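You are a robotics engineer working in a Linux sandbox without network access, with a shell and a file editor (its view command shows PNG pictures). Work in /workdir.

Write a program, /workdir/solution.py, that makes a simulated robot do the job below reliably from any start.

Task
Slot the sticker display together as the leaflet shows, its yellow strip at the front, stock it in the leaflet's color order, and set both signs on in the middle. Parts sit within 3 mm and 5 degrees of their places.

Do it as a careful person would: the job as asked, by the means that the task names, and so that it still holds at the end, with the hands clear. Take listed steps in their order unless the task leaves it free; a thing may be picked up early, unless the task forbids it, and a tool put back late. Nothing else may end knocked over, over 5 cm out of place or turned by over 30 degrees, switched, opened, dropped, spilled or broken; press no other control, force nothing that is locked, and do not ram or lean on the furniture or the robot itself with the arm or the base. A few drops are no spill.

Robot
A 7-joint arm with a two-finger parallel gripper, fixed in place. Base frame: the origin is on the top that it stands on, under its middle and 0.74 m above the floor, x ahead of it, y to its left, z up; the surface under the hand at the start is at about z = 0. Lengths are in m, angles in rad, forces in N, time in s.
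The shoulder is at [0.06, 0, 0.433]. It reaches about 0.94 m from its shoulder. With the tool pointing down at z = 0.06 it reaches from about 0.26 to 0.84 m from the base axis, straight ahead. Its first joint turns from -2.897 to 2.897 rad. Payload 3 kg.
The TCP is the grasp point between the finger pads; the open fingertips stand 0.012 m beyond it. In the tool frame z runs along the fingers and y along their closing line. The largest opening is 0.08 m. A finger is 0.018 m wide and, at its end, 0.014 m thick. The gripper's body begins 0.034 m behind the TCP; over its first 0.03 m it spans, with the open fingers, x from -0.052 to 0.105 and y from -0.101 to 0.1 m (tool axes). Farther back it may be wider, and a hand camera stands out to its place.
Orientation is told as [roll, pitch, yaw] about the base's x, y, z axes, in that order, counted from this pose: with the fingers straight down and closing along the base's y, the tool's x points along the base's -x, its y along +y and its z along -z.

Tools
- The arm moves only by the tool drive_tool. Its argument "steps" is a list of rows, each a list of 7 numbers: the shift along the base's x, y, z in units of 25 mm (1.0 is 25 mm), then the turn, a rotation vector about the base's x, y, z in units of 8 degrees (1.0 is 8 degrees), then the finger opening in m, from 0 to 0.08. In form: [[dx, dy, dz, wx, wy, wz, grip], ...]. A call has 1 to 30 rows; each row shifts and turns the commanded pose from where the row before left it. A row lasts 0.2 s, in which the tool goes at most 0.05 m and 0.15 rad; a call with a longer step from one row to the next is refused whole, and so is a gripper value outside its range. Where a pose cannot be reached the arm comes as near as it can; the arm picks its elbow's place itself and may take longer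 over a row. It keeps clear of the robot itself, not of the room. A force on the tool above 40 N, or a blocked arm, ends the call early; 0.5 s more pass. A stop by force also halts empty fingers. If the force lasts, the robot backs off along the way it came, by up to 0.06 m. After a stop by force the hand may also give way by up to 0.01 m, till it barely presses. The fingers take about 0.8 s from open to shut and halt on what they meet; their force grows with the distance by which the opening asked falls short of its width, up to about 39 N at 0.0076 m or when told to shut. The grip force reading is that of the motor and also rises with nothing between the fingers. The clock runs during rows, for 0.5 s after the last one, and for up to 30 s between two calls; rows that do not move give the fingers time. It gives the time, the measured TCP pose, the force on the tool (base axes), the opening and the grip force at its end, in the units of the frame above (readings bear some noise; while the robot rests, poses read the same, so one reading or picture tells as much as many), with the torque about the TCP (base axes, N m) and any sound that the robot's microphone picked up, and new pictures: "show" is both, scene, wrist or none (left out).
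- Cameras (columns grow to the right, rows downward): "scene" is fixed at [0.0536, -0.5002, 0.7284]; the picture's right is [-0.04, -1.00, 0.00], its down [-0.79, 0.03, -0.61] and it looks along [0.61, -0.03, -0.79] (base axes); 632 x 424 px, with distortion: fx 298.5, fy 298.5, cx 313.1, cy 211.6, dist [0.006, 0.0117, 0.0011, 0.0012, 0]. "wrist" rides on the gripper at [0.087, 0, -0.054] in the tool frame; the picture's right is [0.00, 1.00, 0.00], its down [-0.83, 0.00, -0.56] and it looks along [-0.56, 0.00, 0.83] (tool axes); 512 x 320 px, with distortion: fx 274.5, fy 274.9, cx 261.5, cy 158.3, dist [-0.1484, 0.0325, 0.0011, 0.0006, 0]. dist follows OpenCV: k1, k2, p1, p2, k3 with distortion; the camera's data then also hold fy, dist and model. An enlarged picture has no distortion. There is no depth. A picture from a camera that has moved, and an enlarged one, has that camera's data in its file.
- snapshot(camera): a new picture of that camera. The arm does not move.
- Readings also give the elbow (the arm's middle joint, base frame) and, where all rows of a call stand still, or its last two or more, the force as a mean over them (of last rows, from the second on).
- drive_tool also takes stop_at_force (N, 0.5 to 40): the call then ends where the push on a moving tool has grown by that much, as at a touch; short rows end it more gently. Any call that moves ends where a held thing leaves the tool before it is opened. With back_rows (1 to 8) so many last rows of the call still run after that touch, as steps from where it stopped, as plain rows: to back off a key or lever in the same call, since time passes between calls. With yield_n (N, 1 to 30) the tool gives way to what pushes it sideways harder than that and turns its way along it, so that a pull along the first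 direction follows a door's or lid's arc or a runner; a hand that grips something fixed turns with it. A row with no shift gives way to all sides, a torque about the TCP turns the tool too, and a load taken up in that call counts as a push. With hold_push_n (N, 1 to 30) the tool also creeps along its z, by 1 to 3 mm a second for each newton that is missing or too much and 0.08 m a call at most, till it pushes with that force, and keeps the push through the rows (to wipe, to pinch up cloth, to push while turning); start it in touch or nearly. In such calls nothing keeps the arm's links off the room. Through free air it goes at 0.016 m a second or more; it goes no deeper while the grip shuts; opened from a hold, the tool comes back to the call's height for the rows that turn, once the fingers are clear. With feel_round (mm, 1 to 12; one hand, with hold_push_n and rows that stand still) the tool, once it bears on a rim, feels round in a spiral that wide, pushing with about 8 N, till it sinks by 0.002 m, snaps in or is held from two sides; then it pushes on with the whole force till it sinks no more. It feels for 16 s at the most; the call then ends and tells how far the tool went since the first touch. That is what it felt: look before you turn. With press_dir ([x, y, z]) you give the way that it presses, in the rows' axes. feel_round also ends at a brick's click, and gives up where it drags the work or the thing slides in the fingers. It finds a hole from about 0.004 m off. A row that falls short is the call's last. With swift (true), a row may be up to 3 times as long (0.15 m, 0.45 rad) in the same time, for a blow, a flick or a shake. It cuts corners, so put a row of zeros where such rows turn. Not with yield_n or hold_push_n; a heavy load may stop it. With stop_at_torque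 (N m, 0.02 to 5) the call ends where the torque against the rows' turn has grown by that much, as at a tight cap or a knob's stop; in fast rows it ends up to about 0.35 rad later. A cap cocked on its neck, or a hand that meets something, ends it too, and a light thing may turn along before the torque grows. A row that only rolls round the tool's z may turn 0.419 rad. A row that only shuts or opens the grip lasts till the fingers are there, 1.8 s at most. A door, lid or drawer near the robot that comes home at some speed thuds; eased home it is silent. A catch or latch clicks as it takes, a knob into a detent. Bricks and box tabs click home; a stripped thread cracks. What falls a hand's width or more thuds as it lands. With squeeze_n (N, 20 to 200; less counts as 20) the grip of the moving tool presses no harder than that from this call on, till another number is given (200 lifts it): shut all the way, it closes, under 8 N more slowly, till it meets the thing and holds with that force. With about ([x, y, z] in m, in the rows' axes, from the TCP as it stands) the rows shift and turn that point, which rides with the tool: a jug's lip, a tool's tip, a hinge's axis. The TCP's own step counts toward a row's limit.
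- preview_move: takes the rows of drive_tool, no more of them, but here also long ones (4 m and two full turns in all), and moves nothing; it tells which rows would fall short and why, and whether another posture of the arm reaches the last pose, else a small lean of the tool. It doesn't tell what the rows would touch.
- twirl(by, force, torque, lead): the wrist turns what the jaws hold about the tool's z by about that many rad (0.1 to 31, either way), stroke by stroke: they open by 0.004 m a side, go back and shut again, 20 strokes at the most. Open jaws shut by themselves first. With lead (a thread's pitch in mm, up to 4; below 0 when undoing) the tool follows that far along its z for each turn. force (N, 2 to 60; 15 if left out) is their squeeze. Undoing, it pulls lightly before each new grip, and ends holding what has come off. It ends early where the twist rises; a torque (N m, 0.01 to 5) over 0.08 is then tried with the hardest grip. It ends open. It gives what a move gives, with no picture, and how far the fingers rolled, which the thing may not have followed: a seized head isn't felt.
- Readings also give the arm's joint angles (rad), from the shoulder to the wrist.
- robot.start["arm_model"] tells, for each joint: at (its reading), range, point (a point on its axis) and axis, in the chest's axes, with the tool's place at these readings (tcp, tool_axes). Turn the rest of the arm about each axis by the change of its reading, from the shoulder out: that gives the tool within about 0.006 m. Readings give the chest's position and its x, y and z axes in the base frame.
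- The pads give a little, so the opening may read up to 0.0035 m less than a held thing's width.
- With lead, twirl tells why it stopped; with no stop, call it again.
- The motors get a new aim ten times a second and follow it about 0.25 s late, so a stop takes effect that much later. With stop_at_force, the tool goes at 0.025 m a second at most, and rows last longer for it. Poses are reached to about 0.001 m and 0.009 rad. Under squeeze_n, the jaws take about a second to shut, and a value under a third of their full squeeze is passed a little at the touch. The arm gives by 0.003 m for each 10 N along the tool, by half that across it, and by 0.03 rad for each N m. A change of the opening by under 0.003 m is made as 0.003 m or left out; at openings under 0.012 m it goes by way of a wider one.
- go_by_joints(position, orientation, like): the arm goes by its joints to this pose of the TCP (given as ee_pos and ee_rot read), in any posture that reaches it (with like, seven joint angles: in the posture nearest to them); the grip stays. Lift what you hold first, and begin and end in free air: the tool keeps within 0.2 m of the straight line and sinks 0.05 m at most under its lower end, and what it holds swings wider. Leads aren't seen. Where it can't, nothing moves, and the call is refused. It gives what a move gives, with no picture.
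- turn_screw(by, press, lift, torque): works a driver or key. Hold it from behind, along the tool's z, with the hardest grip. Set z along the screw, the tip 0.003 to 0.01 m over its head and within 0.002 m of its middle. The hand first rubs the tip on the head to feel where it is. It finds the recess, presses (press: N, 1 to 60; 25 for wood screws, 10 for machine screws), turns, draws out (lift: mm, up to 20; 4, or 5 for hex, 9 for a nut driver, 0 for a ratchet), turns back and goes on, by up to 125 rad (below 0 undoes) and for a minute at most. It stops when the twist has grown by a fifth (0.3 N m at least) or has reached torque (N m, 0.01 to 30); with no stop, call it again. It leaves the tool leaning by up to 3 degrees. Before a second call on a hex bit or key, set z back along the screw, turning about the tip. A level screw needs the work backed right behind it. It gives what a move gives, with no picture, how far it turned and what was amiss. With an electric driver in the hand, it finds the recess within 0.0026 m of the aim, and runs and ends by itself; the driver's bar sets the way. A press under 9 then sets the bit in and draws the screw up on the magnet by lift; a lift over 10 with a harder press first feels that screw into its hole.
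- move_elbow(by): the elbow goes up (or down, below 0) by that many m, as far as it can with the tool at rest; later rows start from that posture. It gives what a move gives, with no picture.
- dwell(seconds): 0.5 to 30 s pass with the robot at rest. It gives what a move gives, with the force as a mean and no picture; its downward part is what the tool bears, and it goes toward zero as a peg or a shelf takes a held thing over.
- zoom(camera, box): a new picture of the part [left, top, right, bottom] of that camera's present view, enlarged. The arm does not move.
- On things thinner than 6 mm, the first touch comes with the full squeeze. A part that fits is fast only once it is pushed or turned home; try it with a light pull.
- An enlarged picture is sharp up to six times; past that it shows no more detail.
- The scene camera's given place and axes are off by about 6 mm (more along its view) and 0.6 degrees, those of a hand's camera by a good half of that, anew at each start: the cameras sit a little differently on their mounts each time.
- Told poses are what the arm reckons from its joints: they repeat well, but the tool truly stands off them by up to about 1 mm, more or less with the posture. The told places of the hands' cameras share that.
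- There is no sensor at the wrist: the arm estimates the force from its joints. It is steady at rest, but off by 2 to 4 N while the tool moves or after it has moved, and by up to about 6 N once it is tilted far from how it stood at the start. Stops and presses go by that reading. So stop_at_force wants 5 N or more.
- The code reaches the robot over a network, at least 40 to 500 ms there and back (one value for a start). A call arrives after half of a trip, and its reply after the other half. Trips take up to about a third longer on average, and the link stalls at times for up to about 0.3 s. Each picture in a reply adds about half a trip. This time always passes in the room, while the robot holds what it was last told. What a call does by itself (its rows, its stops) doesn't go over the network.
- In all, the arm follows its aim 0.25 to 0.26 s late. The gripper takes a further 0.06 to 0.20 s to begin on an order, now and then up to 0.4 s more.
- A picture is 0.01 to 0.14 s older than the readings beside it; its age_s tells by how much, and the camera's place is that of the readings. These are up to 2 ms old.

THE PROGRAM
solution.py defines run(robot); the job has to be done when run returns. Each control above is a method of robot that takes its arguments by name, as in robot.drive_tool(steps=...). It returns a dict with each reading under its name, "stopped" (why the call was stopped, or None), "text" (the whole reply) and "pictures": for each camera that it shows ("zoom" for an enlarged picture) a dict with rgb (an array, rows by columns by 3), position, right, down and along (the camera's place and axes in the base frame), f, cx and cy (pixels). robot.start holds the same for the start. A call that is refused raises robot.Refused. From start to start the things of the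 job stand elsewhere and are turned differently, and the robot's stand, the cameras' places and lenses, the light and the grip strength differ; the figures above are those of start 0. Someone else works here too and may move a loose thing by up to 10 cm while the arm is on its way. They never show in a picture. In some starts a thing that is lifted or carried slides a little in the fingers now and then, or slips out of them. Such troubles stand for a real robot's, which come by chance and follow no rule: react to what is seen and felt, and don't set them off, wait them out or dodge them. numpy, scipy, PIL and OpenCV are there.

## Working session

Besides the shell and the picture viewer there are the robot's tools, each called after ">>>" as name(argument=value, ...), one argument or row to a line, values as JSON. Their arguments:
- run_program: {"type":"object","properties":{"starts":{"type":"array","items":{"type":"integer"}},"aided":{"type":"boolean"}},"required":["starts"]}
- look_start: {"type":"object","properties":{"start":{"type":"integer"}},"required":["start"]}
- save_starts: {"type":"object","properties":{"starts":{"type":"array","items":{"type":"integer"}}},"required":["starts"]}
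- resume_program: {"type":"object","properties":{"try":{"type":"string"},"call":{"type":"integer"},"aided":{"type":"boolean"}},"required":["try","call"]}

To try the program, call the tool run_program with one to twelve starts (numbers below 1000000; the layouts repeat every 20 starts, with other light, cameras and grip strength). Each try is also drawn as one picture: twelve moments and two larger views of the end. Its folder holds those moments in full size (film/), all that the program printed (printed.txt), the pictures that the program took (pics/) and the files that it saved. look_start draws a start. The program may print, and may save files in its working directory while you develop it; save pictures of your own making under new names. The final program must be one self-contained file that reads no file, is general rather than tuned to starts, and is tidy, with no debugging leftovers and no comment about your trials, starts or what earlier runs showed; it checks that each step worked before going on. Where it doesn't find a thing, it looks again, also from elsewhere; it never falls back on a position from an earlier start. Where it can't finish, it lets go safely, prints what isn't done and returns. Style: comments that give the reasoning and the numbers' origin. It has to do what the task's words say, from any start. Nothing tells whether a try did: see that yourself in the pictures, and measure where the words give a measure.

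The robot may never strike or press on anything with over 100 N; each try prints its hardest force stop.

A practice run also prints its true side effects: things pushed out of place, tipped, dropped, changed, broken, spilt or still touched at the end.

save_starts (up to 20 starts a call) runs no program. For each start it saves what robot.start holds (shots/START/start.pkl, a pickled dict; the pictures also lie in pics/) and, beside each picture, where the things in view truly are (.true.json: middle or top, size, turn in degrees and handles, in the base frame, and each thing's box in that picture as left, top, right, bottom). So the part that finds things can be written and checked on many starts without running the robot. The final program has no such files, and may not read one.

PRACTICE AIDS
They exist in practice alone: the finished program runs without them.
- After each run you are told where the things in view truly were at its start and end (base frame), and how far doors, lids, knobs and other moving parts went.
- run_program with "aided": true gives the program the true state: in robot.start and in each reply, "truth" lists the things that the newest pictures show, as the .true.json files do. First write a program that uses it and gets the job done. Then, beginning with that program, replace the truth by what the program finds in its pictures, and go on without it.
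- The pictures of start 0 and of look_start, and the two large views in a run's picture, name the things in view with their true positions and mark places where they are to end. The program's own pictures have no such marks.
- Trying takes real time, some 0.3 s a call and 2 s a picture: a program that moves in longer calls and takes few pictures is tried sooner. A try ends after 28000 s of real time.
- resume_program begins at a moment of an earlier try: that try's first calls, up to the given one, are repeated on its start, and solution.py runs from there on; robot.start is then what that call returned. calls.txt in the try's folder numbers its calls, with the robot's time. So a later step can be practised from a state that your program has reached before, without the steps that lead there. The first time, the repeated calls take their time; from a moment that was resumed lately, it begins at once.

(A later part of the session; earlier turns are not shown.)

```bash
cd /workdir && cat src/60_job.py
```

```text
# ----------------------------------------------------------------------------
# The job
# ----------------------------------------------------------------------------

TOUCH = 6           # N; the force reading wanders by up to 4 while the arm moves
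SEATED = 0.004      # half the shortest way in (a slot's 8 mm): a part that touches lower than this is home
SLID = 0.0075       # one that stops twice this low, past all rims, is home too: it has slid down between the pads
TIME_ALLOWED = 2100 # s, three times what the job takes


class Job(Bench):
    def __init__(self, robot):
        super().__init__(robot)
        self.structure, self.stock, (small, header) = frame_parts(), boxes(), signs()
        small.carrier, header.carrier = self.structure[4], self.structure[7]
        self.sequence = self.structure + [small, *self.stock.values(), header]
        self.parts = list(self.sequence)

    # ---- keeping track

    def refit(self, part, view):
        """Brings a resting part's pose up to date, if the view bears that out. Returns the merit."""
        before = part.pose
        merit = refine(part, [view], self.backdrop(part), inverse(part.pose) @ frame(part.middle),
                       [0.002, 0.002, 0, 0, 0, 0.03], [0.008, 0.008, 0, 0, 0, 0.12])
        part.pose = part.pose if merit > GOOD else before
        return merit

    def track(self, part, view, exactly=True):
        """Checks a resting part against a view. Returns whether it is there, or None if the view can't tell."""
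        if not view.shows(view.project(apply(part.pose, part.shape.corners))).any():
            return None
        match, seen = agreement(part, [view], self.backdrop(part))
        if seen < 0.4:
            return None
        if match > 0.4 and not exactly or self.refit(part, view) > GOOD:
            return True
        return None if match > 0 else False

    def notice(self, view):
        """Checks the loose parts against a view: someone may have moved one, out of sight or into it."""
        for part in self.parts:
            if part.pose is None or part.placed or part is self.held:
                continue
            distance = np.linalg.norm((part.middle - self.arm.pose[:3, 3])[:2])
            there = self.track(part, view, distance < 0.13)
            if there is False:
                self.lose(part)
            elif there is None and distance < 0.25:
                if (np.linalg.norm(self.stray_colour(part, [view]) - part.middle, axis=1) < 0.13).sum() > 100:
                    self.seek(part, [view], SURE, part.stances[:1])
        for part in self.parts:
            if part.pose is None:
                self.seek(part, [view], SURE)
        self.bare.add(view, self.things())

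    def make_out(self, part, views):
        """Whether these views show the part for sure, or else a close look at the two largest patches of its colour does."""
        if self.seek(part, views, SURE):
            return True
        spots = self.stray_colour(part, views)
        for _ in range(2):
            if len(spots) < 10:
                break
            some = spots[::1 + len(spots) // 200]
            company = np.linalg.norm(some[:, None] - some, axis=2) < 0.04
            spot = some[company[company.sum(1).argmax()]].mean(0)
            if self.study(part, spot):
                return True
            spots = spots[np.linalg.norm(spots - spot, axis=1) > 0.08]
        return False

    def find(self, part):
        """Looks round where the part was last seen, then all over the mat."""
        part.may_lie = True
        for azimuth in (0, 120, 240) if part.last_seen is not None else ():
            view = self.look_at(part.last_seen, heading(part.last_seen) / DEG + azimuth, 75, 0.38)
            if view and self.make_out(part, [view]):
                return
        part.last_seen = None
        if not any(self.make_out(part, self.sweep(turned)) for turned in (0, 60)):
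            raise Trouble(f"the {part.name} was not found")

    def sight_display(self, view=None):
        """Refits the base together with what is on it, as the arm's reckoning differs from pose to pose.
        Returns False if it had to be searched for."""
        group = [self.base] + [part for part in self.parts if part.placed]
        seats = [inverse(self.base.pose) @ thing.pose for thing in group]

        def fits(view):
            spread = [0.0015, 0.0015, 0.0005, 0.0005, 0.0005, 0.005]
            return fit(group, [view], self.backdrop(*group), self.base.pose, spread, (5, 3, 2, 2))[0] > 0.5

        if view and fits(view):
            return True
        for azimuth in (90, 30, 150):
            view = self.look_at(self.base.middle, self.facing + azimuth, 70, 0.4)
            if view and fits(view):
                return False
            merit, pose = search(self.base, [view] if view else [], self.backdrop(*group), [stance(self.base.shape, np.eye(4))],
                                 within(self.base.middle, 0.25, lambda points: self.level))
            if merit > LIKELY:
                for thing, seat in zip(group, seats):
                    thing.pose = frame([*pose[:2, 3], self.base.pose[2, 3]]) @ turn(EZ, heading(pose[:3, 0])) @ seat
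                if fits(view):
                    return False
        raise Trouble("the display is not where it was")

    def sight_held(self, view):
        """Finds how the part sits in the fingers: it can slide and swivel between the pads, but little else."""
        part = self.held
        merit = refine(part, [view], self.backdrop(part), self.grasp,
                       [0.001, 0.0002, 0.0005, 0.003, 0.008, 0.003], [0.005, 0.0002, 0.005, 0.003, 0.08, 0.003],
                       [shift(z=-drop * MM) @ part.pose for drop in (5, 10, 15)]
                       + [self.arm.pose @ turn(EY, swivel * DEG) @ inverse(self.grasp) for swivel in (-5, 5)])
        self.grasp = inverse(part.pose) @ self.arm.pose
        return merit

    def inspect(self, part, views):
        """Whether the views bear out that the part is in its place."""
        before = part.pose
        if refine(part, views, self.backdrop(part), frame(part.shape.middle),
                  [0.001, 0.0007, 0.0005, 0.005, 0.005, 0.01], [0.005, 0.002, 0.005, 0.05, 0.05, 0.03]) < GOOD:
            part.pose = before
            return False
        self.tell_from_twin(part, views)
        return self.sits_right(part)

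    def confirm(self, part, went_well):
        """Checks a part that has just been let go. The view from above may mislead,
        so it is enough only for a part that went straight in."""
        place, views = self.nearest_place(part), []
        seat = inverse(self.base.pose) @ shift(z=place[2, 3] - part.pose[2, 3]) @ part.pose
        for azimuth in (None, 50, 130):
            view = self.snap() if azimuth is None else self.look_at(part.middle, self.facing + azimuth, 56, 0.26)
            if view and self.sight_display(view):
                views.append(view)
                part.pose = self.base.pose @ seat
                if (went_well or azimuth) and self.inspect(part, views):
                    return True
        part.in_doubt = True
        return False

    def places(self, part):
        """The poses in which the part is in its place."""
        place = self.base.pose @ shift(*np.array(part.place) * MM)
        if part.carrier and part.carrier.placed:    # a rail has some play in its notches
            place = place @ shift(y=apply(inverse(place), apply(part.carrier.pose, part.carrier.shape.size[2] * EZ))[1])
        return [place @ turn(EZ, angle * DEG) for angle in part.turns]

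    def nearest_place(self, part):
        return min(self.places(part), key=lambda place: apart(place, part.pose)[1])

    def sits_right(self, part):
        """The task allows 3 mm and 5 degrees; a fifth of that is kept for the error of the measure."""
        middle = frame(part.shape.middle)
        distance, angle = apart(self.nearest_place(part) @ middle, part.pose @ middle)
        return distance < 0.0024 and angle < 4 * DEG

    # ---- choosing what to do

    def parking(self, part, rests, needed):
        """Stops on bare mat. If the part has to make room for some hands, it may stay at those that do so."""
        def appeal(spots):
            """Easy reach, room for the hand beside the display, and not by the table's edge in front of it."""
            on_base = apply(inverse(self.base.pose), spots)
            cost = (np.maximum(0, abs(np.linalg.norm(spots, axis=1) - 0.56) - 0.1)
                    + np.maximum(0, 0.21 - np.linalg.norm(on_base, axis=1)) + 2 * np.maximum(0, -0.07 - on_base[:, 1]))
            if needed:
                nearest = np.min([np.linalg.norm((spots - tool[:3, 3])[:, :2], axis=1) for tool, _ in needed], axis=0)
                cost += 2.5 * np.maximum(0, 0.17 - nearest)
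            return -0.2 * cost

        def makes_room(pose):
            points = apply(pose, part.shape.skin[::8])
            return all(distances_to_blocks(apply(inverse(tool), points), hand_blocks(gap)).min() > 0.015 for tool, gap in needed)

        return [Stop(pose, 0.4 - 10 * merit + 0.5 * apart(pose, part.pose)[0],
                     CARRY_PRICE * (k > 0) if needed is not None and makes_room(pose) else np.inf)
                for k, resting in enumerate(rests)
                for pose, merit in self.bare.free_poses(part.shape, stance(part.shape, resting), self.things(part), appeal)]

    def in_holders(self, part):
        """Stops on end in the empty holders, for a fallen plate. It is put there leaning, so it settles a known way."""
        poses = [turn(EZ, yaw) @ turn(axis, part.prop_lean * DEG) @ stance(part.shape, on_end)
                 for yaw, axis, on_end in itertools.product((0, np.pi), (EX, -EX), ON_END)]
        return [Stop(other.holder.pose @ pose, 0.5, np.inf, "holder") for other in self.parts for pose in poses
                if other.holder in self.holders and (other.placed or other is part)]

    def plan(self, part, needed=None, pinned=()):
        """The next carry toward getting the part to its place, or only out of the way of some needed hands.
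        It may be that of a neighbour that has to make room first. None if there is no way."""
        grasps = [self.held_by._replace(tool=self.grasp, width=self.held_gap + 0.001, roll=0)] if self.held else part.grasps
        stops = [Stop(place, 0, 0, "home") for place in self.places(part)] if needed is None else []
        carry = stops and Chains(self, part, grasps, stops, []).first_carry()
        if carry and carry.price < 2 * CARRY_PRICE:     # no longer chain can be cheaper
            return carry
        stops += self.parking(part, [UPRIGHT] if part.upright else part.rests, needed)
        if part.prop_lean and not part.upright and needed is None:
            stops += self.in_holders(part)
        carry = self.first_of_chain(part, grasps, stops, needed, pinned)
        if carry or part.upright or self.held:
            return carry
        # No grasp fits it squarely as it leans there. Let go on bare mat, it will lie flat.
        stops = [stop._replace(kind="dump") for stop in self.parking(part, [frame(axes=part.pose[:3, :3])], needed or [])]
        return self.first_of_chain(part, rough_grasps(part, self.floor(part.middle), self.base.pose[:3, 0]), stops, needed, pinned)

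    def first_of_chain(self, part, grasps, stops, needed, pinned):
        """Pinned parts stay where they are: they wait for this one, or can't be moved."""
        pinned = [*pinned, part]
        while grasps and stops:
            loose = [other for other in self.parts if not (other.placed or other in pinned or self.held or len(pinned) > 3)]
            carry = Chains(self, part, grasps, stops, loose).first_carry()
            if not carry or not carry.blockers:
                return carry
            if first := self.plan(carry.blockers[0], (needed or []) + carry.hands, pinned):
                return first
            pinned.append(carry.blockers[0])
        return None

    # ---- taking and putting

    def make_sure_of(self, part):
        if part.pose is not None and part.in_doubt:
            spot = part.middle
            if np.linalg.norm(spot - self.base.middle) < 0.15:      # what went wrong there may have moved the display
                self.sight_display()
            if not self.study(part, spot):
                part.last_seen = spot
        if part.pose is None:
            self.find(part)
        if part.in_doubt and not self.study(part, part.middle):
            raise Trouble(f"the {part.name} could not be made out")

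    def approach(self, wanted):
        """Looks from above the grasp till the plan stands, and returns its first carry.
        None if the part turns out to be in its place."""
        self.unwind()
        for attempt in range(7):
            for part in self.parts:
                # What has gone from sight may now stand in the hand's way.
                if part is wanted or part.pose is None and part.last_seen is not None:
                    self.make_sure_of(part)
            if self.sits_right(wanted):
                return None
            carry = self.plan(wanted)
            if carry is None:
                if not wanted.upright:
                    self.shove(wanted)
                wanted.in_doubt = True
                raise Trouble(f"there is no way to grip the {wanted.name}")
            if carry.part.in_doubt:
                self.make_sure_of(carry.part)
                continue
            over = self.aloft(carry.grasp.over(carry.part.pose, 0.02))
            distance, angle = apart(self.arm.pose, over)
            self.arm.grip = carry.opening
            if attempt and distance < 0.03 and angle < 0.3:
                return carry
            self.travel(over)
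            self.notice(self.snap())
        raise Trouble(f"the {wanted.name} does not keep still")

    def shoves(self, part):
        """The free ways to push a part along one of its axes with the shut fingertips, 1.5 mm off the floor.
        Each is the room that its corners have afterwards, the tool's first pose, and the shift."""
        obstacles, corners = Obstacles(self.things(part)), part.shape.corners
        for way, length, yaw in itertools.product([*part.level_axes, *-part.level_axes], (0.045, 0.075), range(0, 360, 30)):
            behind = part.middle + way * (((apply(part.pose, corners) - part.middle) @ way).min() - 0.024)
            tool = tool_pose([*behind[:2], self.floor(part.middle) + TIP + 0.0015], yaw=heading(way) + yaw * DEG)
            moves = [frame(share * length * way) for share in np.linspace(0, 1, 5)]
            hands = self.column(tool, 0.1) + [move @ tool for move in moves]
            if (self.on_mat(apply(moves[-1] @ part.pose, corners)).all() and self.arm.chain.solve(hands)[1].all()
                    and min(obstacles.distances(T, hand_blocks(0.0)).min() for T in hands) > 0.002
                    and obstacles.distances(moves[-1] @ part.pose, corners[None, [0, -1]]).min() > 0):
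                yield (sum(obstacles.distances(moves[-1] @ part.pose, np.array([[c, c]])).min() for c in corners),
                       tool, length * way)

    def shove(self, part):
        """For a fallen part that lies too near something for the fingers to get round it."""
        if best := max(self.shoves(part), key=lambda option: option[0], default=None):
            _, tool, push = best
            self.arm.set_grip(0.0)
            self.travel(shift(z=0.03) @ tool)
            part.in_doubt = True
            self.move([tool], pace=0.005, stop_at_force=TOUCH)
            self.arm.follow([frame(push) @ tool], pace=0.005, stop_at_force=2 * TOUCH)
            part.pose = frame((self.arm.pose - tool)[:3, 3] - 0.012 * unit(push)) @ part.pose
            off = frame(-0.003 * unit(push)) @ self.arm.commanded
            self.move([off] + self.column(off, 0.06), pace=0.015)

    def close_in(self, part, grasp):
        """Comes down till the fingertips are just over the part, and looks once more."""
        near = grasp.over(part.pose, 0.02)
        self.move(self.column(near, (self.arm.pose - near)[2, 3])[::-1] + [near], pace=0.03)
        view = self.snap()
        if agreement(part, [view], self.backdrop(part))[1] > 0.4 and self.refit(part, view) < POOR:
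            part.in_doubt = True
        distance, angle = apart(near, grasp.over(part.pose, 0.02))
        if part.in_doubt or distance > 0.004 or angle > 4 * DEG:
            raise Trouble("it is not where it was seen")

    def take(self, part, grasp):
        """Grips the part and lifts it."""
        arm, tool = self.arm, grasp.over(part.pose)
        try:
            thin = grasp.face is not None
            self.move([grasp.over(part.pose, 0.015), shift(z=0.002 * thin) @ tool], pace=0.005, stop_at_force=2 * TOUCH)
            if thin:    # every millimetre of the pads counts, so the fingertips feel for the floor
                arm.follow([shift(z=-0.003) @ tool], pace=0.001, stop_at_force=TOUCH)
            arm.set_grip(0.0, squeeze_n=200 if part.firm else 20)       # no limit, or the least that the gripper offers
            if not max(grasp.width - 0.0045, 0.0006) < arm.gap < grasp.width + 0.002:
                raise Trouble(f"the fingers closed to {arm.gap / MM:.0f} mm")
        except Trouble:
            self.mishaps.append(tool)
            part.in_doubt = True
            raise
        # The pads centre the part and square it; the rest of the hand's error stays in the grasp.
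        self.grasp = grasp.tool @ twist(untwist(inverse(tool) @ arm.pose) * [1, 0, 1, 0, 1, 0])
        self.held, self.held_by, self.held_gap, self.taken_from = part, grasp, arm.gap, part.pose
        self.move(self.column(arm.pose, 0.02), pace=0.008)
        # What stands by itself is better put back than carried with half the pads off it.
        if not (part.holder or part.carrier):
            self.sight_held(self.snap())
            if apart(self.grasp, grasp.tool)[0] > 0.007:
                self.set_down(self.taken_from, grasp.gap)
                raise Trouble("it slid in the fingers")

    def hover(self, pose):
        """Holds the part at this pose. Returns a view of what is below, and whether it shows the part for certain."""
        arm, over = self.arm, pose @ self.grasp
        if np.linalg.norm((arm.pose - over)[:2, 3]) < 0.01 and apart(arm.pose, over)[1] < 0.2:
            self.move([shift(z=max(0, (over - arm.pose)[2, 3])) @ arm.commanded, over], pace=0.01)
        else:
            self.travel(over)
        view = self.snap()
        return view, self.sight_held(view) > POOR

    def beside(self, goal, offsets):
        """The goal, moved by these frames about its own origin and along the display's axes."""
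        site = frame(goal[:3, 3], self.base.pose[:3, :3])
        return site @ offsets @ inverse(site) @ goal

    def lower(self, goal, way, aside=(0, 0, 0), landed_at=None):
        """Brings the held part down a way, so many mm aside, till it touches. If it has landed on something, it is
        lifted off that first. Returns how far it is above the goal."""
        lift, touched = ([], []) if landed_at is None else ([shift(z=0.002) @ self.arm.commanded], [landed_at / MM])
        path = self.beside(goal, shift(*np.multiply(aside, MM)) @ way.frames(touched)) @ self.grasp
        self.arm.follow([*lift, *path], pace=0.005, stop_at_force=TOUCH)
        self.check_hold()
        return (self.held.pose - goal)[2, 3]

    def work_in(self, goal, way):
        """The tightest fits leave 0.4 mm a side, and the arm's aim has steps of 1 mm. So a part that lands on a rim
        is tried a little to one side. Returns how far it stayed above the goal: at first, and in the end."""
        aside, nudges = np.zeros(3), [sign * nudge for nudge in way.nudges for sign in (1, -1)]
        first = height = self.lower(goal, way)
        # A stop where there is no rim may be the force reading's own doing.
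        tries = [aside] * int(min(abs(height / MM - rim) for rim in way.rims) > 2.5) + nudges
        while height > SEATED and tries:
            before, nudge = height, tries.pop(0)
            height = self.lower(goal, way, aside + nudge, height)
            if height < before - 0.003:     # past one rim, on to the next
                aside, tries = aside + nudge, list(nudges)
            elif height < min(SLID, (min(way.rims) - 2.5) * MM):
                return first, 0.0
        return first, height

    def insert(self, part, goal):
        """Brings the held part home, with a new look before each round of tries. Returns whether it went straight in."""
        seat = inverse(self.base.pose) @ goal
        for attempt in range(3):
            view, seen = self.hover(self.beside(self.base.pose @ seat, shift(z=0.012) @ part.way.frames()[0]))
            if not seen:
                raise Trouble("it is not seen in the fingers")
            if self.sight_display(view):
                first, last = self.work_in(self.nearest_place(part), part.way)
                if last <= SEATED:
                    return abs(first) < 0.0015 and not attempt
        self.mishaps.append(self.base.pose @ seat @ self.grasp)
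        raise Trouble(f"the {part.name} does not go in")

    def set_down(self, goal, gap, way=STRAIGHT_DOWN):
        """Lowers the held part to a pose on the floor. It settles there, however it sat in the fingers."""
        part = self.held
        if not len(way.nudges):
            self.lower(goal, way)
        elif self.work_in(goal, way)[1] > SEATED:
            self.mishaps.append(goal @ self.grasp)
            raise Trouble("it does not go into the holder")
        self.let_go(gap)
        part.pose = goal

    def let_go(self, gap):
        leaving, self.held = self.held_by.leaving(self.held.pose), None
        self.arm.set_grip(gap)
        off = leaving @ self.arm.commanded
        self.move([off] + self.column(off, 0.06), pace=0.015)

    def advance(self, wanted):
        """One carry toward getting this part into its place."""
        carry = self.approach(wanted)
        if carry is None:
            wanted.placed = True
            return
        part, grasp, goal, kind = carry.part, carry.grasp, carry.stop.pose, carry.stop.kind
        self.close_in(part, grasp)
        self.take(part, grasp)
        if kind == "home":
            went_well = self.insert(part, goal)
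            self.let_go(grasp.gap)
            part.placed = self.confirm(part, went_well)
        else:
            view, seen = self.hover(shift(z=0.03) @ goal)
            self.notice(view)
            self.set_down(goal, grasp.gap, INTO_HOLDER if kind == "holder" else STRAIGHT_DOWN)
            part.in_doubt = kind != "mat" or not seen
            if kind == "dump":      # a setback, or it might go on for ever
                raise Trouble("it cannot be gripped squarely")

    def recover(self):
        """After a step that failed: leaves the hand empty and in free air."""
        arm = self.arm
        if not self.held:
            arm.set_grip(max(arm.grip, arm.gap + 0.008, 0.0122))
        arm.follow(self.column(arm.commanded, (self.aloft(arm.pose) - arm.pose)[2, 3]), pace=0.015)
        self.check_hold()
        if self.held:
            carry = self.plan(self.held, needed=[])
            goal = carry.stop.pose if carry else self.taken_from
            self.travel(shift(z=0.03) @ goal @ self.grasp)
            self.held.in_doubt = True
            self.set_down(goal, max(self.held_gap + 0.01, 0.0122))

    def see_to(self, part):
        """Tries till the part is in its place, or six tries have gone wrong."""
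        reason, setbacks = "it does not sit right", 0
        for _ in range(14):
            if part.placed or setbacks == 6:
                break
            if self.arm.reading["time_s"] > TIME_ALLOWED:
                reason = "the time is up"
                break
            try:
                if self.held:
                    self.recover()
                self.advance(part)
            except Trouble as trouble:
                reason, setbacks = str(trouble), setbacks + 1
                with contextlib.suppress(Trouble):
                    self.recover()
        if not part.placed:
            print(f"The {part.name} is given up for now: {reason}.")

    def review(self):
        """Looks the whole display over from two sides. A part in doubt gets views of its own."""
        views = [self.look_at(self.around(0, 0, 0.05), self.facing + azimuth, 56, 0.3) for azimuth in (55, 125)]
        views = [view for view in views if view and self.sight_display(view)]
        for part in self.parts:
            if part.placed and views and agreement(part, views, self.backdrop(part))[1] > 0.4:
                before = part.pose
                if self.inspect(part, views) or self.confirm(part, False):
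                    continue
                if part in self.structure:      # the rest pins it by now
                    part.pose = before
                    print(f"The {part.name} may be out of its place.")
                else:
                    part.placed = False

    def prepare(self):
        """Finds everything, and lists the parts in the order of the leaflet's steps."""
        views = self.survey()
        self.find_parts(views)
        order = self.read_leaflet()
        self.sequence[9:-1] = [assign(self.stock[order[row, column]], row, column) for row in range(3) for column in (2, 1, 0)]

    def assemble(self):
        for part in self.sequence:
            self.see_to(part)
            if part in self.structure and not part.placed:      # all that follows rests on it
                return
        self.review()
        for part in self.sequence:
            self.see_to(part)

    def withdraw(self):
        with contextlib.suppress(Trouble):
            self.recover()
            self.travel(self.aloft(self.arm.pose, 0.1))


def run(robot):
    job = Job(robot)
    try:
        job.prepare()
        job.assemble()
    except Trouble as trouble:
        print(f"Stopped: {trouble}.")
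    job.withdraw()
    left = [part.name for part in job.sequence if not part.placed]
    print("Not in place: " + ", ".join(left) + "." if left else "The display is built, stocked and signed.")
```

```bash
cd /workdir && cat src/50_bench.py
```

```text
# ----------------------------------------------------------------------------
# The bench: what is known to be where, and moving and looking without touching it
# ----------------------------------------------------------------------------

WHOLE = (0, 0, 512, 320)          # the hand camera's whole picture,
PAST_FINGERS = (64, 0, 448, 240)  # and the part that the fingers leave free
CLOSE_UP = (128, 40, 384, 200)
# A find's merit is its colours' agreement plus the share of its edges found, so 2 at best.
SURE, GOOD, LIKELY, POOR = 1.3, 1.1, 0.9, 0.65
# The median colours of the mat, the base and the leaflet, in the palette's terms.
USUAL = {"mat": (63, 80, 103), "wood": (170, 134, 90), "white": (147, 147, 140)}


def within(centre, radius, floor):
    """That floor, cut down to a disc."""
    return lambda points: np.where(np.linalg.norm((points - centre)[..., :2], axis=-1) < radius, floor(points), np.nan)


class BareMat:
    """A map of where the mat has been seen bare. The signs' stands are known by this alone."""
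    CELL = 0.005

    def __init__(self, mat):
        self.mat = mat
        self.corner = mat.shape.corners[0, :2] + self.CELL / 2
        self.votes = np.zeros(np.round(mat.shape.size[:2] / self.CELL).astype(int))

    def points(self, cells):
        return apply(self.mat.pose, np.c_[self.corner + self.CELL * cells, np.zeros(len(cells))])

    def cells(self, points):
        cells = np.round((apply(inverse(self.mat.pose), points)[..., :2] - self.corner) / self.CELL).astype(int)
        return tuple(np.moveaxis(np.clip(cells, 0, np.array(self.votes.shape) - 1), -1, 0))

    def add(self, view, things):
        cells = np.argwhere(np.isfinite(self.votes))
        pixels = view.project(self.points(cells))
        shown = view.shows(pixels, 2)
        x, y = pixels[shown].astype(int).T
        hidden = np.any([np.isfinite(view.shadow(thing)[y // 2, x // 2]) for thing in things + [view.hand]], axis=0)
        self.votes[tuple(cells[shown].T)] += (2 * view.likeness("mat")[y, x] - 1) * ~hidden

    def free_poses(self, shape, resting, things, appeal):
        """For every 30 degrees, the four best poses in this stance on bare mat. Each comes with its
        merit: its room (m) plus the appeal of its spot."""
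        free = self.votes > 0
        free[[0, -1]] = free[:, [0, -1]] = False
        for thing in things:
            free[self.cells(apply(thing.pose, thing.shape.skin))] = False
        distance = distance_transform_edt(free) * self.CELL
        spots = self.points(2 * np.argwhere(free[::2, ::2]))
        body = np.r_[shape.corners, shape.corners[0] + shape.size * scatter(30, 3)]
        poses = []
        for yaw in range(0, 360, 30):
            turned = turn(EZ, yaw * DEG) @ resting
            room = distance[self.cells(spots[:, None] + apply(turned, body))].min(1)
            merit = np.where(room > 0.009, np.minimum(room, 0.04) + appeal(spots), -np.inf)
            for _ in range(4):
                if np.isfinite(merit.max(initial=-np.inf)):
                    spot = spots[merit.argmax()]
                    poses.append((frame(spot) @ turned, merit.max()))
                    merit[np.linalg.norm(spots - spot, axis=1) < 0.08] = -np.inf
        return poses


class Obstacles:
    """The skins of some things, as one cloud of points."""
    FAR = 0.02

    def __init__(self, things):
        skins = [apply(thing.pose, thing.shape.skin) for thing in things]
        self.things, self.points = things, np.concatenate(skins)
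        self.owners = np.repeat(np.arange(len(things)), [len(skin) for skin in skins])

    def distances(self, pose, blocks):
        """How far each thing is from these blocks, given in this frame. FAR stands for more."""
        points = apply(inverse(pose), self.points)
        near = ((points > blocks[:, 0].min(0) - self.FAR) & (points < blocks[:, 1].max(0) + self.FAR)).all(1)
        distances = np.full(len(self.things), self.FAR)
        np.minimum.at(distances, self.owners[near], distances_to_blocks(points[near], blocks))
        return distances


class Bench:
    def __init__(self, robot):
        self.robot, self.arm = robot, Arm(robot)
        self.camera = Camera()
        self.mount = inverse(self.arm.pose) @ View(robot.start["pictures"]["wrist"], self.camera).told
        self.sightings = []       # pairs of the tool's and the camera's told poses
        self.base, self.leaflet = Thing("base", base_shape()), Thing("leaflet", leaflet_shape())
        self.mat, self.table = Thing("mat", mat_shape()), Thing("table", table_shape())
        self.pedestal = Thing("pedestal", pedestal_shape(), np.eye(4))
        self.parts, self.holders = [], []
        self.bare = BareMat(self.mat)
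        self.held, self.held_by, self.held_gap, self.taken_from = None, None, 0.0, None
        self.grasp = None         # the tool's pose in the held part's frame
        self.mishaps = []         # tool poses at which a step went wrong
        self.unseen = 0.305       # how high a thing may be that stands unseen: at first, a leaning A3 sheet

    def things(self, *but):
        return [t for t in [self.pedestal, self.base, self.leaflet] + self.holders + self.parts
                if t.pose is not None and t not in but]

    def backdrop(self, *but):
        return self.things(*but) + [self.table] * (self.table.pose is not None)

    @property
    def level(self):
        """The mat's top."""
        return self.base.pose[2, 3] - BASE_HEIGHT * MM

    @property
    def ceiling(self):
        """The hand travels above all that is loose."""
        return max([self.unseen] + [part.top + 0.02 for part in self.parts
                                    if not (part.pose is None or part.placed or part is self.held)])

    @property
    def facing(self):
        """The heading of the display's x, in degrees; a look from its front goes 90 more."""
        return heading(self.base.pose[:3, 0]) / DEG

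    def on_mat(self, points, margin=0.0):
        return (abs(apply(inverse(self.mat.pose), points)[..., :2]) < self.mat.shape.size[:2] / 2 + margin).all(-1)

    # ---- clearances

    def headroom(self, tool, gap):
        """How far the hand is above the mat or the table. All but the fingers are known less well, by 4 mm."""
        corners = apply(tool, [corners_of(*block) for block in hand_blocks(gap)])
        floor = 0.0 if self.mat.pose is None else self.level - MAT_HEIGHT * MM * ~self.on_mat(corners, 0.01)
        return ((corners[..., 2] - floor).min(1) - 0.004 * (np.arange(len(corners)) >= 8)).min()

    def is_free(self, tool, obstacles):
        """Whether the hand and its load have 15 mm all round at this pose."""
        bodies = [(tool, hand_blocks(max(self.arm.gap, self.arm.grip)))]
        if self.held:
            bodies.append((tool @ inverse(self.grasp), self.held.shape.corners[None, [0, -1]]))
        return all(obstacles.distances(*body).min() > 0.015 for body in bodies)

    def underside(self, tool):
        """The height of the lowest point of the hand or its load."""
        heights = lowest(tool, hand_blocks(OPEN))
        if self.held:
            heights = np.r_[heights, lowest(tool @ inverse(self.grasp), self.held.shape.corners[None, [0, -1]])]
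        return heights.min()

    def aloft(self, tool, extra=0.0):
        """This pose, raised if need be till the hand and its load are above the ceiling."""
        for _ in range(2):
            tool = self.arm.chain.eased(shift(z=max(0, self.ceiling + extra - self.underside(tool))) @ tool)
        return tool

    def column(self, tool, height):
        """Poses on the way straight up from this one. Any lean sets in so slowly that the ends of a load stay off the floor."""
        return [self.arm.chain.eased(shift(z=z) @ tool, (z - 0.01) / 0.1)
                for z in np.linspace(0, height, 2 + int(height / 0.02))[1:]]

    # ---- moving

    def lowered(self, poses, obstacles, first, last):
        """A way across that has been let down as far as there is room, so that a load that slips has no far fall.
        It rises and falls only once, and keeps above the first and the last height at its ends."""
        heights = []
        for tool in poses:
            drop, most = 0.0, self.underside(tool) - self.level - 0.028     # the signs' stands are 20 mm high
            while drop < most and self.is_free(shift(z=-min(drop + 0.012, most)) @ tool, obstacles):
                drop = min(drop + 0.012, most)
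            heights.append(tool[2, 3] - drop)
        heights = maximum_filter1d([first, *heights, last], 3)[1:-1]
        heights = np.minimum(np.maximum.accumulate(heights), np.maximum.accumulate(heights[::-1])[::-1])
        return [self.arm.chain.eased(shift(z=z - tool[2, 3]) @ tool) for z, tool in zip(heights, poses)]

    def route(self, goal):
        """A path through free air: up, across and down. None if there is none."""
        arm, obstacles = self.arm, Obstacles(self.things(self.held))
        for extra, detour in itertools.product((0, 0.04, 0.09, 0.2), (False, True)):
            up, over = self.aloft(arm.pose, extra), self.aloft(goal, extra)
            across = arm.chain.swing(up, over, 0.02)
            if detour:      # by way of an easy pose: upright, at middle reach
                middle = across[len(across) // 2]
                via = tool_pose(0.55 * unit(middle[:3, 3] * [1, 1, 0]) + middle[2, 3] * EZ, yaw=yaw_of(middle))
                across = arm.chain.swing(up, via, 0.02) + arm.chain.swing(via, over, 0.02)
            across = [self.aloft(T) for T in across]
            if not all(self.is_free(T, obstacles) for T in across if min(apart(T, up)[0], apart(T, over)[0]) > 0.03):
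                continue
            ways = [[up] + across]
            if self.held and all(part.pose is not None for part in self.parts):
                ways.insert(0, self.lowered(ways[0], obstacles, arm.pose[2, 3], goal[2, 3]))
            for way in ways:
                if arm.chain.solve(way + [goal], 0.03)[1].all():
                    rise, fall = (self.column(end, (top - end)[2, 3]) for end, top in ((arm.pose, way[0]), (goal, way[-1])))
                    return rise + way[1:] + fall[::-1] + [goal]
        return None

    def move(self, path, **options):
        """Follows a path that should be free."""
        stopped = self.arm.follow(path, **options)
        self.check_hold()
        distance, angle = apart(self.arm.pose, path[-1])
        if distance > 0.004 or angle > 0.04:
            raise Trouble(f"the arm fell {distance / MM:.0f} mm and {angle / DEG:.0f} degrees short ({stopped})")

    def travel(self, goal):
        path = self.route(goal)
        if path is None:
            raise Trouble("there is no free way to where the hand should go")
        self.move(path, pace=0.03 if self.held else 0.045)

    def unwind(self):
        """Row by row, the arm's first and third joints can wind up against each other till one meets its stop.
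        High over the middle of its reach there is room to undo that."""
        if abs(self.arm.reading["joint angles"][2]) > 0.9 and not self.held:
            self.arm.follow(self.route(tool_pose((0.55, 0, 0.45))) or [self.arm.pose])
            if self.arm.pose[2, 3] > 0.44:
                self.arm.unwind()

    def check_hold(self):
        if self.held:
            self.held.pose = self.arm.pose @ inverse(self.grasp)
            if self.arm.gap < 0.5 * self.held_gap:
                self.lose(self.held)
                raise Trouble("it slipped out of the fingers")

    def lose(self, part):
        part.last_seen, part.pose, part.placed = part.middle * [1, 1, 0] + 0.03 * EZ, None, False
        part.may_lie = True
        if part is self.held:
            self.held = None

    # ---- looking

    def snap(self, box=WHOLE):
        picture = self.robot.zoom(camera="wrist", box=list(box))["pictures"]["zoom"]
        view = View(picture, self.camera, Thing("hand", fingers_shape(round(self.arm.gap / MM * 2) / 2)))
        self.sightings.append((self.arm.told, view.told))
        # The hand settles by up to 0.5 mm after a move's last reading; the camera's place is newer.
        view.hand.pose = self.arm.pose = view.told @ inverse(self.mount)
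        self.check_hold()
        return view

    def look_at(self, point, azimuth, elevation, distance, box=PAST_FINGERS):
        """A view of a point, from as near the given direction (degrees) as the arm can manage; or None."""
        # The box's middle lies this far off the optical axis (row 158, 275 px a radian).
        dip = ((box[1] + box[3]) / 2 - 158) / 275
        options = sorted(itertools.product(range(-150, 181, 30), (elevation, 56, 75, 88), (0, 0.08)),
                         key=lambda o: abs(o[0]) + 2 * abs(o[1] - elevation) + 300 * o[2])
        tools = []
        for swerve, steep, farther in options:
            eye = frame(point) @ turn(EZ, (azimuth + swerve + 90) * DEG) @ turn(EX, (90 + steep) * DEG)
            tools.append(eye @ shift(z=-distance - farther) @ turn(EX, dip) @ inverse(self.mount))
        self.unwind()
        obstacles = Obstacles(self.things(self.held))
        for tool, reached in zip(tools, self.arm.chain.solve(tools, 0.15)[1]):
            fit_for_it = reached and np.allclose(tool, self.aloft(tool))
            if fit_for_it and all(self.is_free(T, obstacles) for T in [tool] + self.column(tool, 0.2)):
                if path := self.route(tool):
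                    self.arm.follow(path)
                    return self.snap(box)
        return None

    def find_base(self):
        """Looks where the scene camera sees the mat, then all over the arm's reach."""
        scene = View(self.robot.zoom(camera="scene", box=[0, 0, 632, 424])["pictures"]["zoom"], Camera())
        blue = scene.on_level(np.argwhere(scene.bluest())[:, ::-1], 0.0)
        blue = blue[(abs(np.linalg.norm(blue, axis=1) - 0.6) < 0.35) & (blue[:, 0] > 0.15)]
        spots = [np.median(blue, axis=0)] if len(blue) > 200 else []
        spots += [apply(turn(EZ, angle * DEG), 0.55 * EX) for angle in (0, -30, 30, -60, 60)]
        for spot in spots:
            view = self.look_at(spot, heading(spot) / DEG, 75, 0.5, WHOLE)
            if view and view.bluest().mean() > 0.05:
                self.camera.gain = np.median(view.rgb[view.bluest()], axis=0) / USUAL["mat"]
                # The table and the floor are wooden, too, so the search keeps to the mat.
                sides = ConvexHull(view.on_level(np.argwhere(view.bluest())[:, ::-1], 0.0)[:, :2]).equations
                merit, pose = search(self.base, [view], [], [stance(self.base.shape, np.eye(4))], lambda points: np.where(
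                    (points[..., :2] @ sides[:, :2].T + sides[:, 2] < 0).all(-1), 0.008, np.nan), 0.008)
                if merit > SURE:
                    self.base.pose = frame(pose[:3, 3]) @ turn(EZ, heading(pose[:3, 0]))
                    return view
        raise Trouble("the base was not found")

    def balance(self, views):
        """The three large things serve as a colour chart, but for channels that the camera cuts off."""
        chart = (self.mat, self.base, self.leaflet)
        shown = np.array([np.median(np.concatenate([
            view.rgb[::2, ::2][np.isfinite(view.shadow(thing)) & (view.likeness(thing.shape.colour)[::2, ::2] > 0.5)]
            for view in views]), axis=0) for thing in chart])
        self.camera.gain = np.average(shown / [USUAL[thing.shape.colour] for thing in chart], 0, shown < 245)

    def calibrate(self, views):
        """The base stands still, so views of it from several sides tell how the camera sits on the hand."""
        # The camera's told place is the tool's plus the mount, which turns with the hand, plus up to 1 mm that doesn't.
        tools, eyes = np.transpose(self.sightings, (1, 0, 2, 3))
        system = np.r_[np.c_[np.concatenate(tools[:, :3, :3]), np.tile(np.eye(3), (len(tools), 1))], 0.3 * np.eye(6)[3:]]
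        mount, self.arm.offset = np.linalg.lstsq(system, np.r_[(eyes - tools)[:, :3, 3].ravel(), 0, 0, 0], None)[0].reshape(2, 3)
        self.mount = frame(mount, Rotation.from_matrix((inverse(tools) @ eyes)[:, :3, :3]).mean().as_matrix())
        for view in views:
            view.hand.pose = view.told @ inverse(self.mount)
        loose = [0.004] * 3 + [0.007] * 3       # twice what the robot's maker gives
        spread = [0.01, 0.01, 0.01, 0, 0, 0.03]
        fit([self.base], views, self.things(self.base), self.base.pose, spread, (12, 9, 6, 4, 3), loose)
        share, _ = fit([self.base], views, self.things(self.base), self.base.pose, spread, (14, 9, 5, 3, 2, 2), loose, True)
        if share < 0.6:
            raise Trouble("the views of the base do not agree")

    def around(self, x, y, z=0.0):
        return apply(self.base.pose, (x, y, z))

    def sweep(self, turned=0):
        """Views that take in the mat and a margin round it: from the front, and toward both ends."""
        views = []
        for x, azimuth, elevation in ((-0.2, 60, 78), (-0.12, 90, 65), (0.16, 90, 72), (0.27, 0, 62), (0.3, 130, 80)):
            views.append(self.look_at(self.around(x, 0.03), self.facing + azimuth + turned, elevation, 0.44))
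        return [view for view in views if view]

    def survey(self):
        views = [self.find_base()] + self.sweep()
        self.calibrate(views)
        for azimuth in (90, 0, 180, 270):
            views += filter(None, [self.look_at(self.around(0, 0.1), self.facing + azimuth, 56, 0.5, WHOLE)])
            for thing, leaning, lean, slack in ((self.mat, 0, 0, 0.003), (self.leaflet, -30, 0.05, 0.007)):
                if thing.pose is None:
                    merit, pose = search(thing, views, self.things(), [stance(thing.shape, turn(EX, leaning * DEG))],
                                         within(self.base.middle, 0.6, lambda points: self.level - slack / 2), slack, lean)
                    thing.pose = pose if merit > LIKELY else None
            if self.mat.pose is not None and self.leaflet.pose is not None:
                break
        else:
            raise Trouble("the mat or the leaflet was not found")
        self.mat.pose = self.table.pose = frame([*self.mat.pose[:2, 3], self.level]) @ turn(EZ, heading(self.mat.pose[:3, 0]))
        self.balance(views)
        self.unseen = 0.135       # the tallest part stands 0.111 m high
        close = [self.look_at(self.base.middle, self.facing + azimuth, elevation, 0.28, WHOLE)
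                 for azimuth, elevation in ((90, 50), (0, 80), (-90, 70))]
        views += filter(None, close)
        self.calibrate(views)
        return views

    def read_leaflet(self):
        """The colours in the leaflet's view from above: rows from the front, columns from the left."""
        cells = np.array([[PLAN_MIDDLE + PLAN_SCALE * np.array([(column - 1) * BOX_PITCH + dx, 0, (row - 1) * 24.5 + dz])
                           for dx in (-12, -4, 4, 12) for dz in (-2, 2)] for row in range(3) for column in range(3)]) * MM
        azimuth = heading(self.leaflet.pose[:3, 1]) / DEG
        votes = np.zeros((9, 9))
        for swerve, elevation in ((0, 65), (-40, 75), (40, 56), (0, 85)):
            view = self.look_at(apply(self.leaflet.pose, PLAN_MIDDLE * MM), azimuth + swerve, elevation, 0.33, (160, 60, 352, 180))
            if view:
                sheet = Thing("leaflet", self.leaflet.shape, self.leaflet.pose)
                fit([sheet], [view], self.things(self.leaflet), sheet.pose, [0.003] * 3 + [0.005] * 3, (8, 5, 3, 2))
                points = apply(sheet.pose, cells.reshape(-1, 3))
                pixels = view.project(points)
                seen = view.shows(pixels, 1)
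                for thing in self.things(self.leaflet):
                    seen &= np.isinf(thing.hit(view.pose[:3, 3], view.rays(pixels)))
                x, y = np.round(pixels * seen[:, None]).astype(int).T
                votes += np.transpose([(view.likeness(c)[y, x] * seen).reshape(9, -1).mean(1) for c in BOX_COLOURS])
                cell, colour = linear_sum_assignment(-votes)
                # One cell may be hidden: it takes the colour that is left.
                if (votes[cell, colour] > 0.4).sum() >= 8:
                    return np.array(BOX_COLOURS)[colour].reshape(3, 3)
        raise Trouble("the leaflet's colour order could not be read")

    def floor(self, points):
        """The height of what a loose part rests on here: the table, the mat or the base. The leaflet's
        drawings are in the parts' colours, so what seems to be in it or behind it doesn't count."""
        x, y, _ = np.moveaxis(apply(inverse(self.leaflet.pose), points * [1, 1, 0]), -1, 0)
        on_base = (abs(apply(inverse(self.base.pose), points)[..., :2]) < self.base.shape.size[:2] / 2).all(-1)
        height = self.level + MM * (BASE_HEIGHT * on_base - MAT_HEIGHT * ~self.on_mat(points))
        return np.where(self.on_mat(points, 0.2) & ((abs(x) > 0.21) | (y < 0)), height, np.nan)

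    def tell_from_twin(self, part, views):
        """Turns a pose into its twin if the views say so. Returns whether they leave no doubt."""
        if part.twin is None or not part.may_lie:
            return True
        poses, others = np.array([part.pose, part.pose @ part.twin]), self.backdrop(part)
        if part.holes:      # proof is a quarter of their rims
            rims = [np.concatenate([edge_offsets(view, Thing("holes", part.holes, pose), others, 3)[2] for view in views])
                    for pose in poses]
            proofs = np.array([((abs(rim) < 2).sum() + 3) / (len(rim) + 10) for rim in rims]) / 0.25
        else:               # proof is half a box's white ring, or both of a rail's notches
            proofs = sum(Evidence(view, part.shape, others).weigh(poses, 600)[0] for view in views) / (270 * MM ** 2)
        if np.ptp(proofs) > 1:
            part.pose = poses[proofs.argmax()]
        return np.ptp(proofs) > 1

    def haunt(self, part):
        """The floor on which a part is sought: all of it, or that round where it was last seen."""
        return self.floor if part.last_seen is None else within(part.last_seen, 0.25, self.floor)

    def settle(self, part, pose, views):
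        """Takes a find in one of the part's stances as its pose."""
        part.pose, part.last_seen = pose, None
        if not (part.carrier and part.upright):     # a stand may raise a sign; else the floor pins the depth
            part.pose = shift(z=self.floor(part.middle) - part.bottom) @ pose
            fit([part], views, self.backdrop(part), frame(part.middle), [0.004, 0.004, 0, 0, 0, 0.03], (5, 3, 2, 2))

    def seek(self, part, views, least=LIKELY, stances=None):
        """Searches these views for a loose part, and keeps its pose if the find has that much merit."""
        merit, pose = search(part, views, self.backdrop(part), stances or part.stances, self.haunt(part))
        if merit > least:
            self.settle(part, pose, views)
            # From afar, the small sign covers too few pixels to be sure of.
            part.in_doubt = not (self.tell_from_twin(part, views) and part.upright and merit > SURE and part.shape.size[0] > 0.04)
        return merit > least

    def stray_colour(self, part, views):
        """The spots at which these views show the part's colour though no known thing accounts for it."""
        spots = [np.zeros((0, 3))]
        for view in views:
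            patch = (Evidence(view, part.shape, self.backdrop()).votes[0] > 0.5).astype(np.uint8)
            pixels = 2 * np.argwhere(cv2.erode(patch, np.ones((5, 5), np.uint8))[::2, ::2])[:, ::-1]
            spots.append(view.on_level(pixels, self.level + 0.02))
        spots = np.concatenate(spots)
        return spots[np.isfinite(self.haunt(part)(spots))]

    def study(self, part, spot):
        """Looks closely, from three sides, at a part that may lie anyhow near this spot, or lean on something.
        Returns whether it was made out."""
        looks = [self.look_at(spot, heading(spot) / DEG + swerve, 60, 0.28, CLOSE_UP) for swerve in (0, 120, -120)]
        return self.judge(part, spot, [view for view in looks if view])

    def judge(self, part, spot, views):
        """Plain resting is the likeliest, so any other pose has to fit the views clearly better."""
        others, floor = self.backdrop(part), within(spot, 0.1, self.floor)

        def rated(pose):
            return (0, None) if pose is None else (merit_by_view(part, pose, views, others), pose)

        resting, pose = rated(search(part, views, others, part.stances, floor)[1])
        finds = [(GOOD, None)]
        if part.pose is not None and views:
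            refine(part, views, others, frame(part.shape.middle), [0.002] * 3 + [0.02] * 3, [0.005] * 3 + [0.1] * 3)
            finds.append(rated(part.pose))
        if max(resting, finds[-1][0]) < 1.65:
            finds.append(rated(search(part, views, others, part.stances, lambda points: floor(points) + 0.03, 0.035, tumbled=True)[1]))
        merit, part.pose = max(finds, key=lambda find: find[0])
        if resting > max(merit - 0.1, GOOD):
            self.settle(part, pose, views)
        if part.pose is not None:
            self.tell_from_twin(part, views)
        part.in_doubt, part.last_seen = False, part.last_seen if part.pose is None else None
        return part.pose is not None

    def find_parts(self, views):
        """Sure finds come first, and the larger of two look-alikes before the smaller, lest one take the other's place."""
        parts = sorted(self.parts, key=lambda part: -len(part.shape.specks) * part.shape.speck_area)
        for turned in (0, 60):
            views = views if not turned else self.sweep(turned)
            for sure, part in itertools.product((True, False), parts):
                if part.pose is None:
                    self.seek(part, views, *((SURE, part.stances[:1]) if sure else ()))
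            for view in views:
                self.bare.add(view, self.things())
            if all(part.pose is not None for part in parts):
                break
        for part in parts:
            if part.holder and part.pose is not None:
                part.holder.pose = frame([*part.pose[:2, 3], self.level]) @ turn(EZ, heading(part.pose[:3, 0]))
                self.holders.append(part.holder)
```

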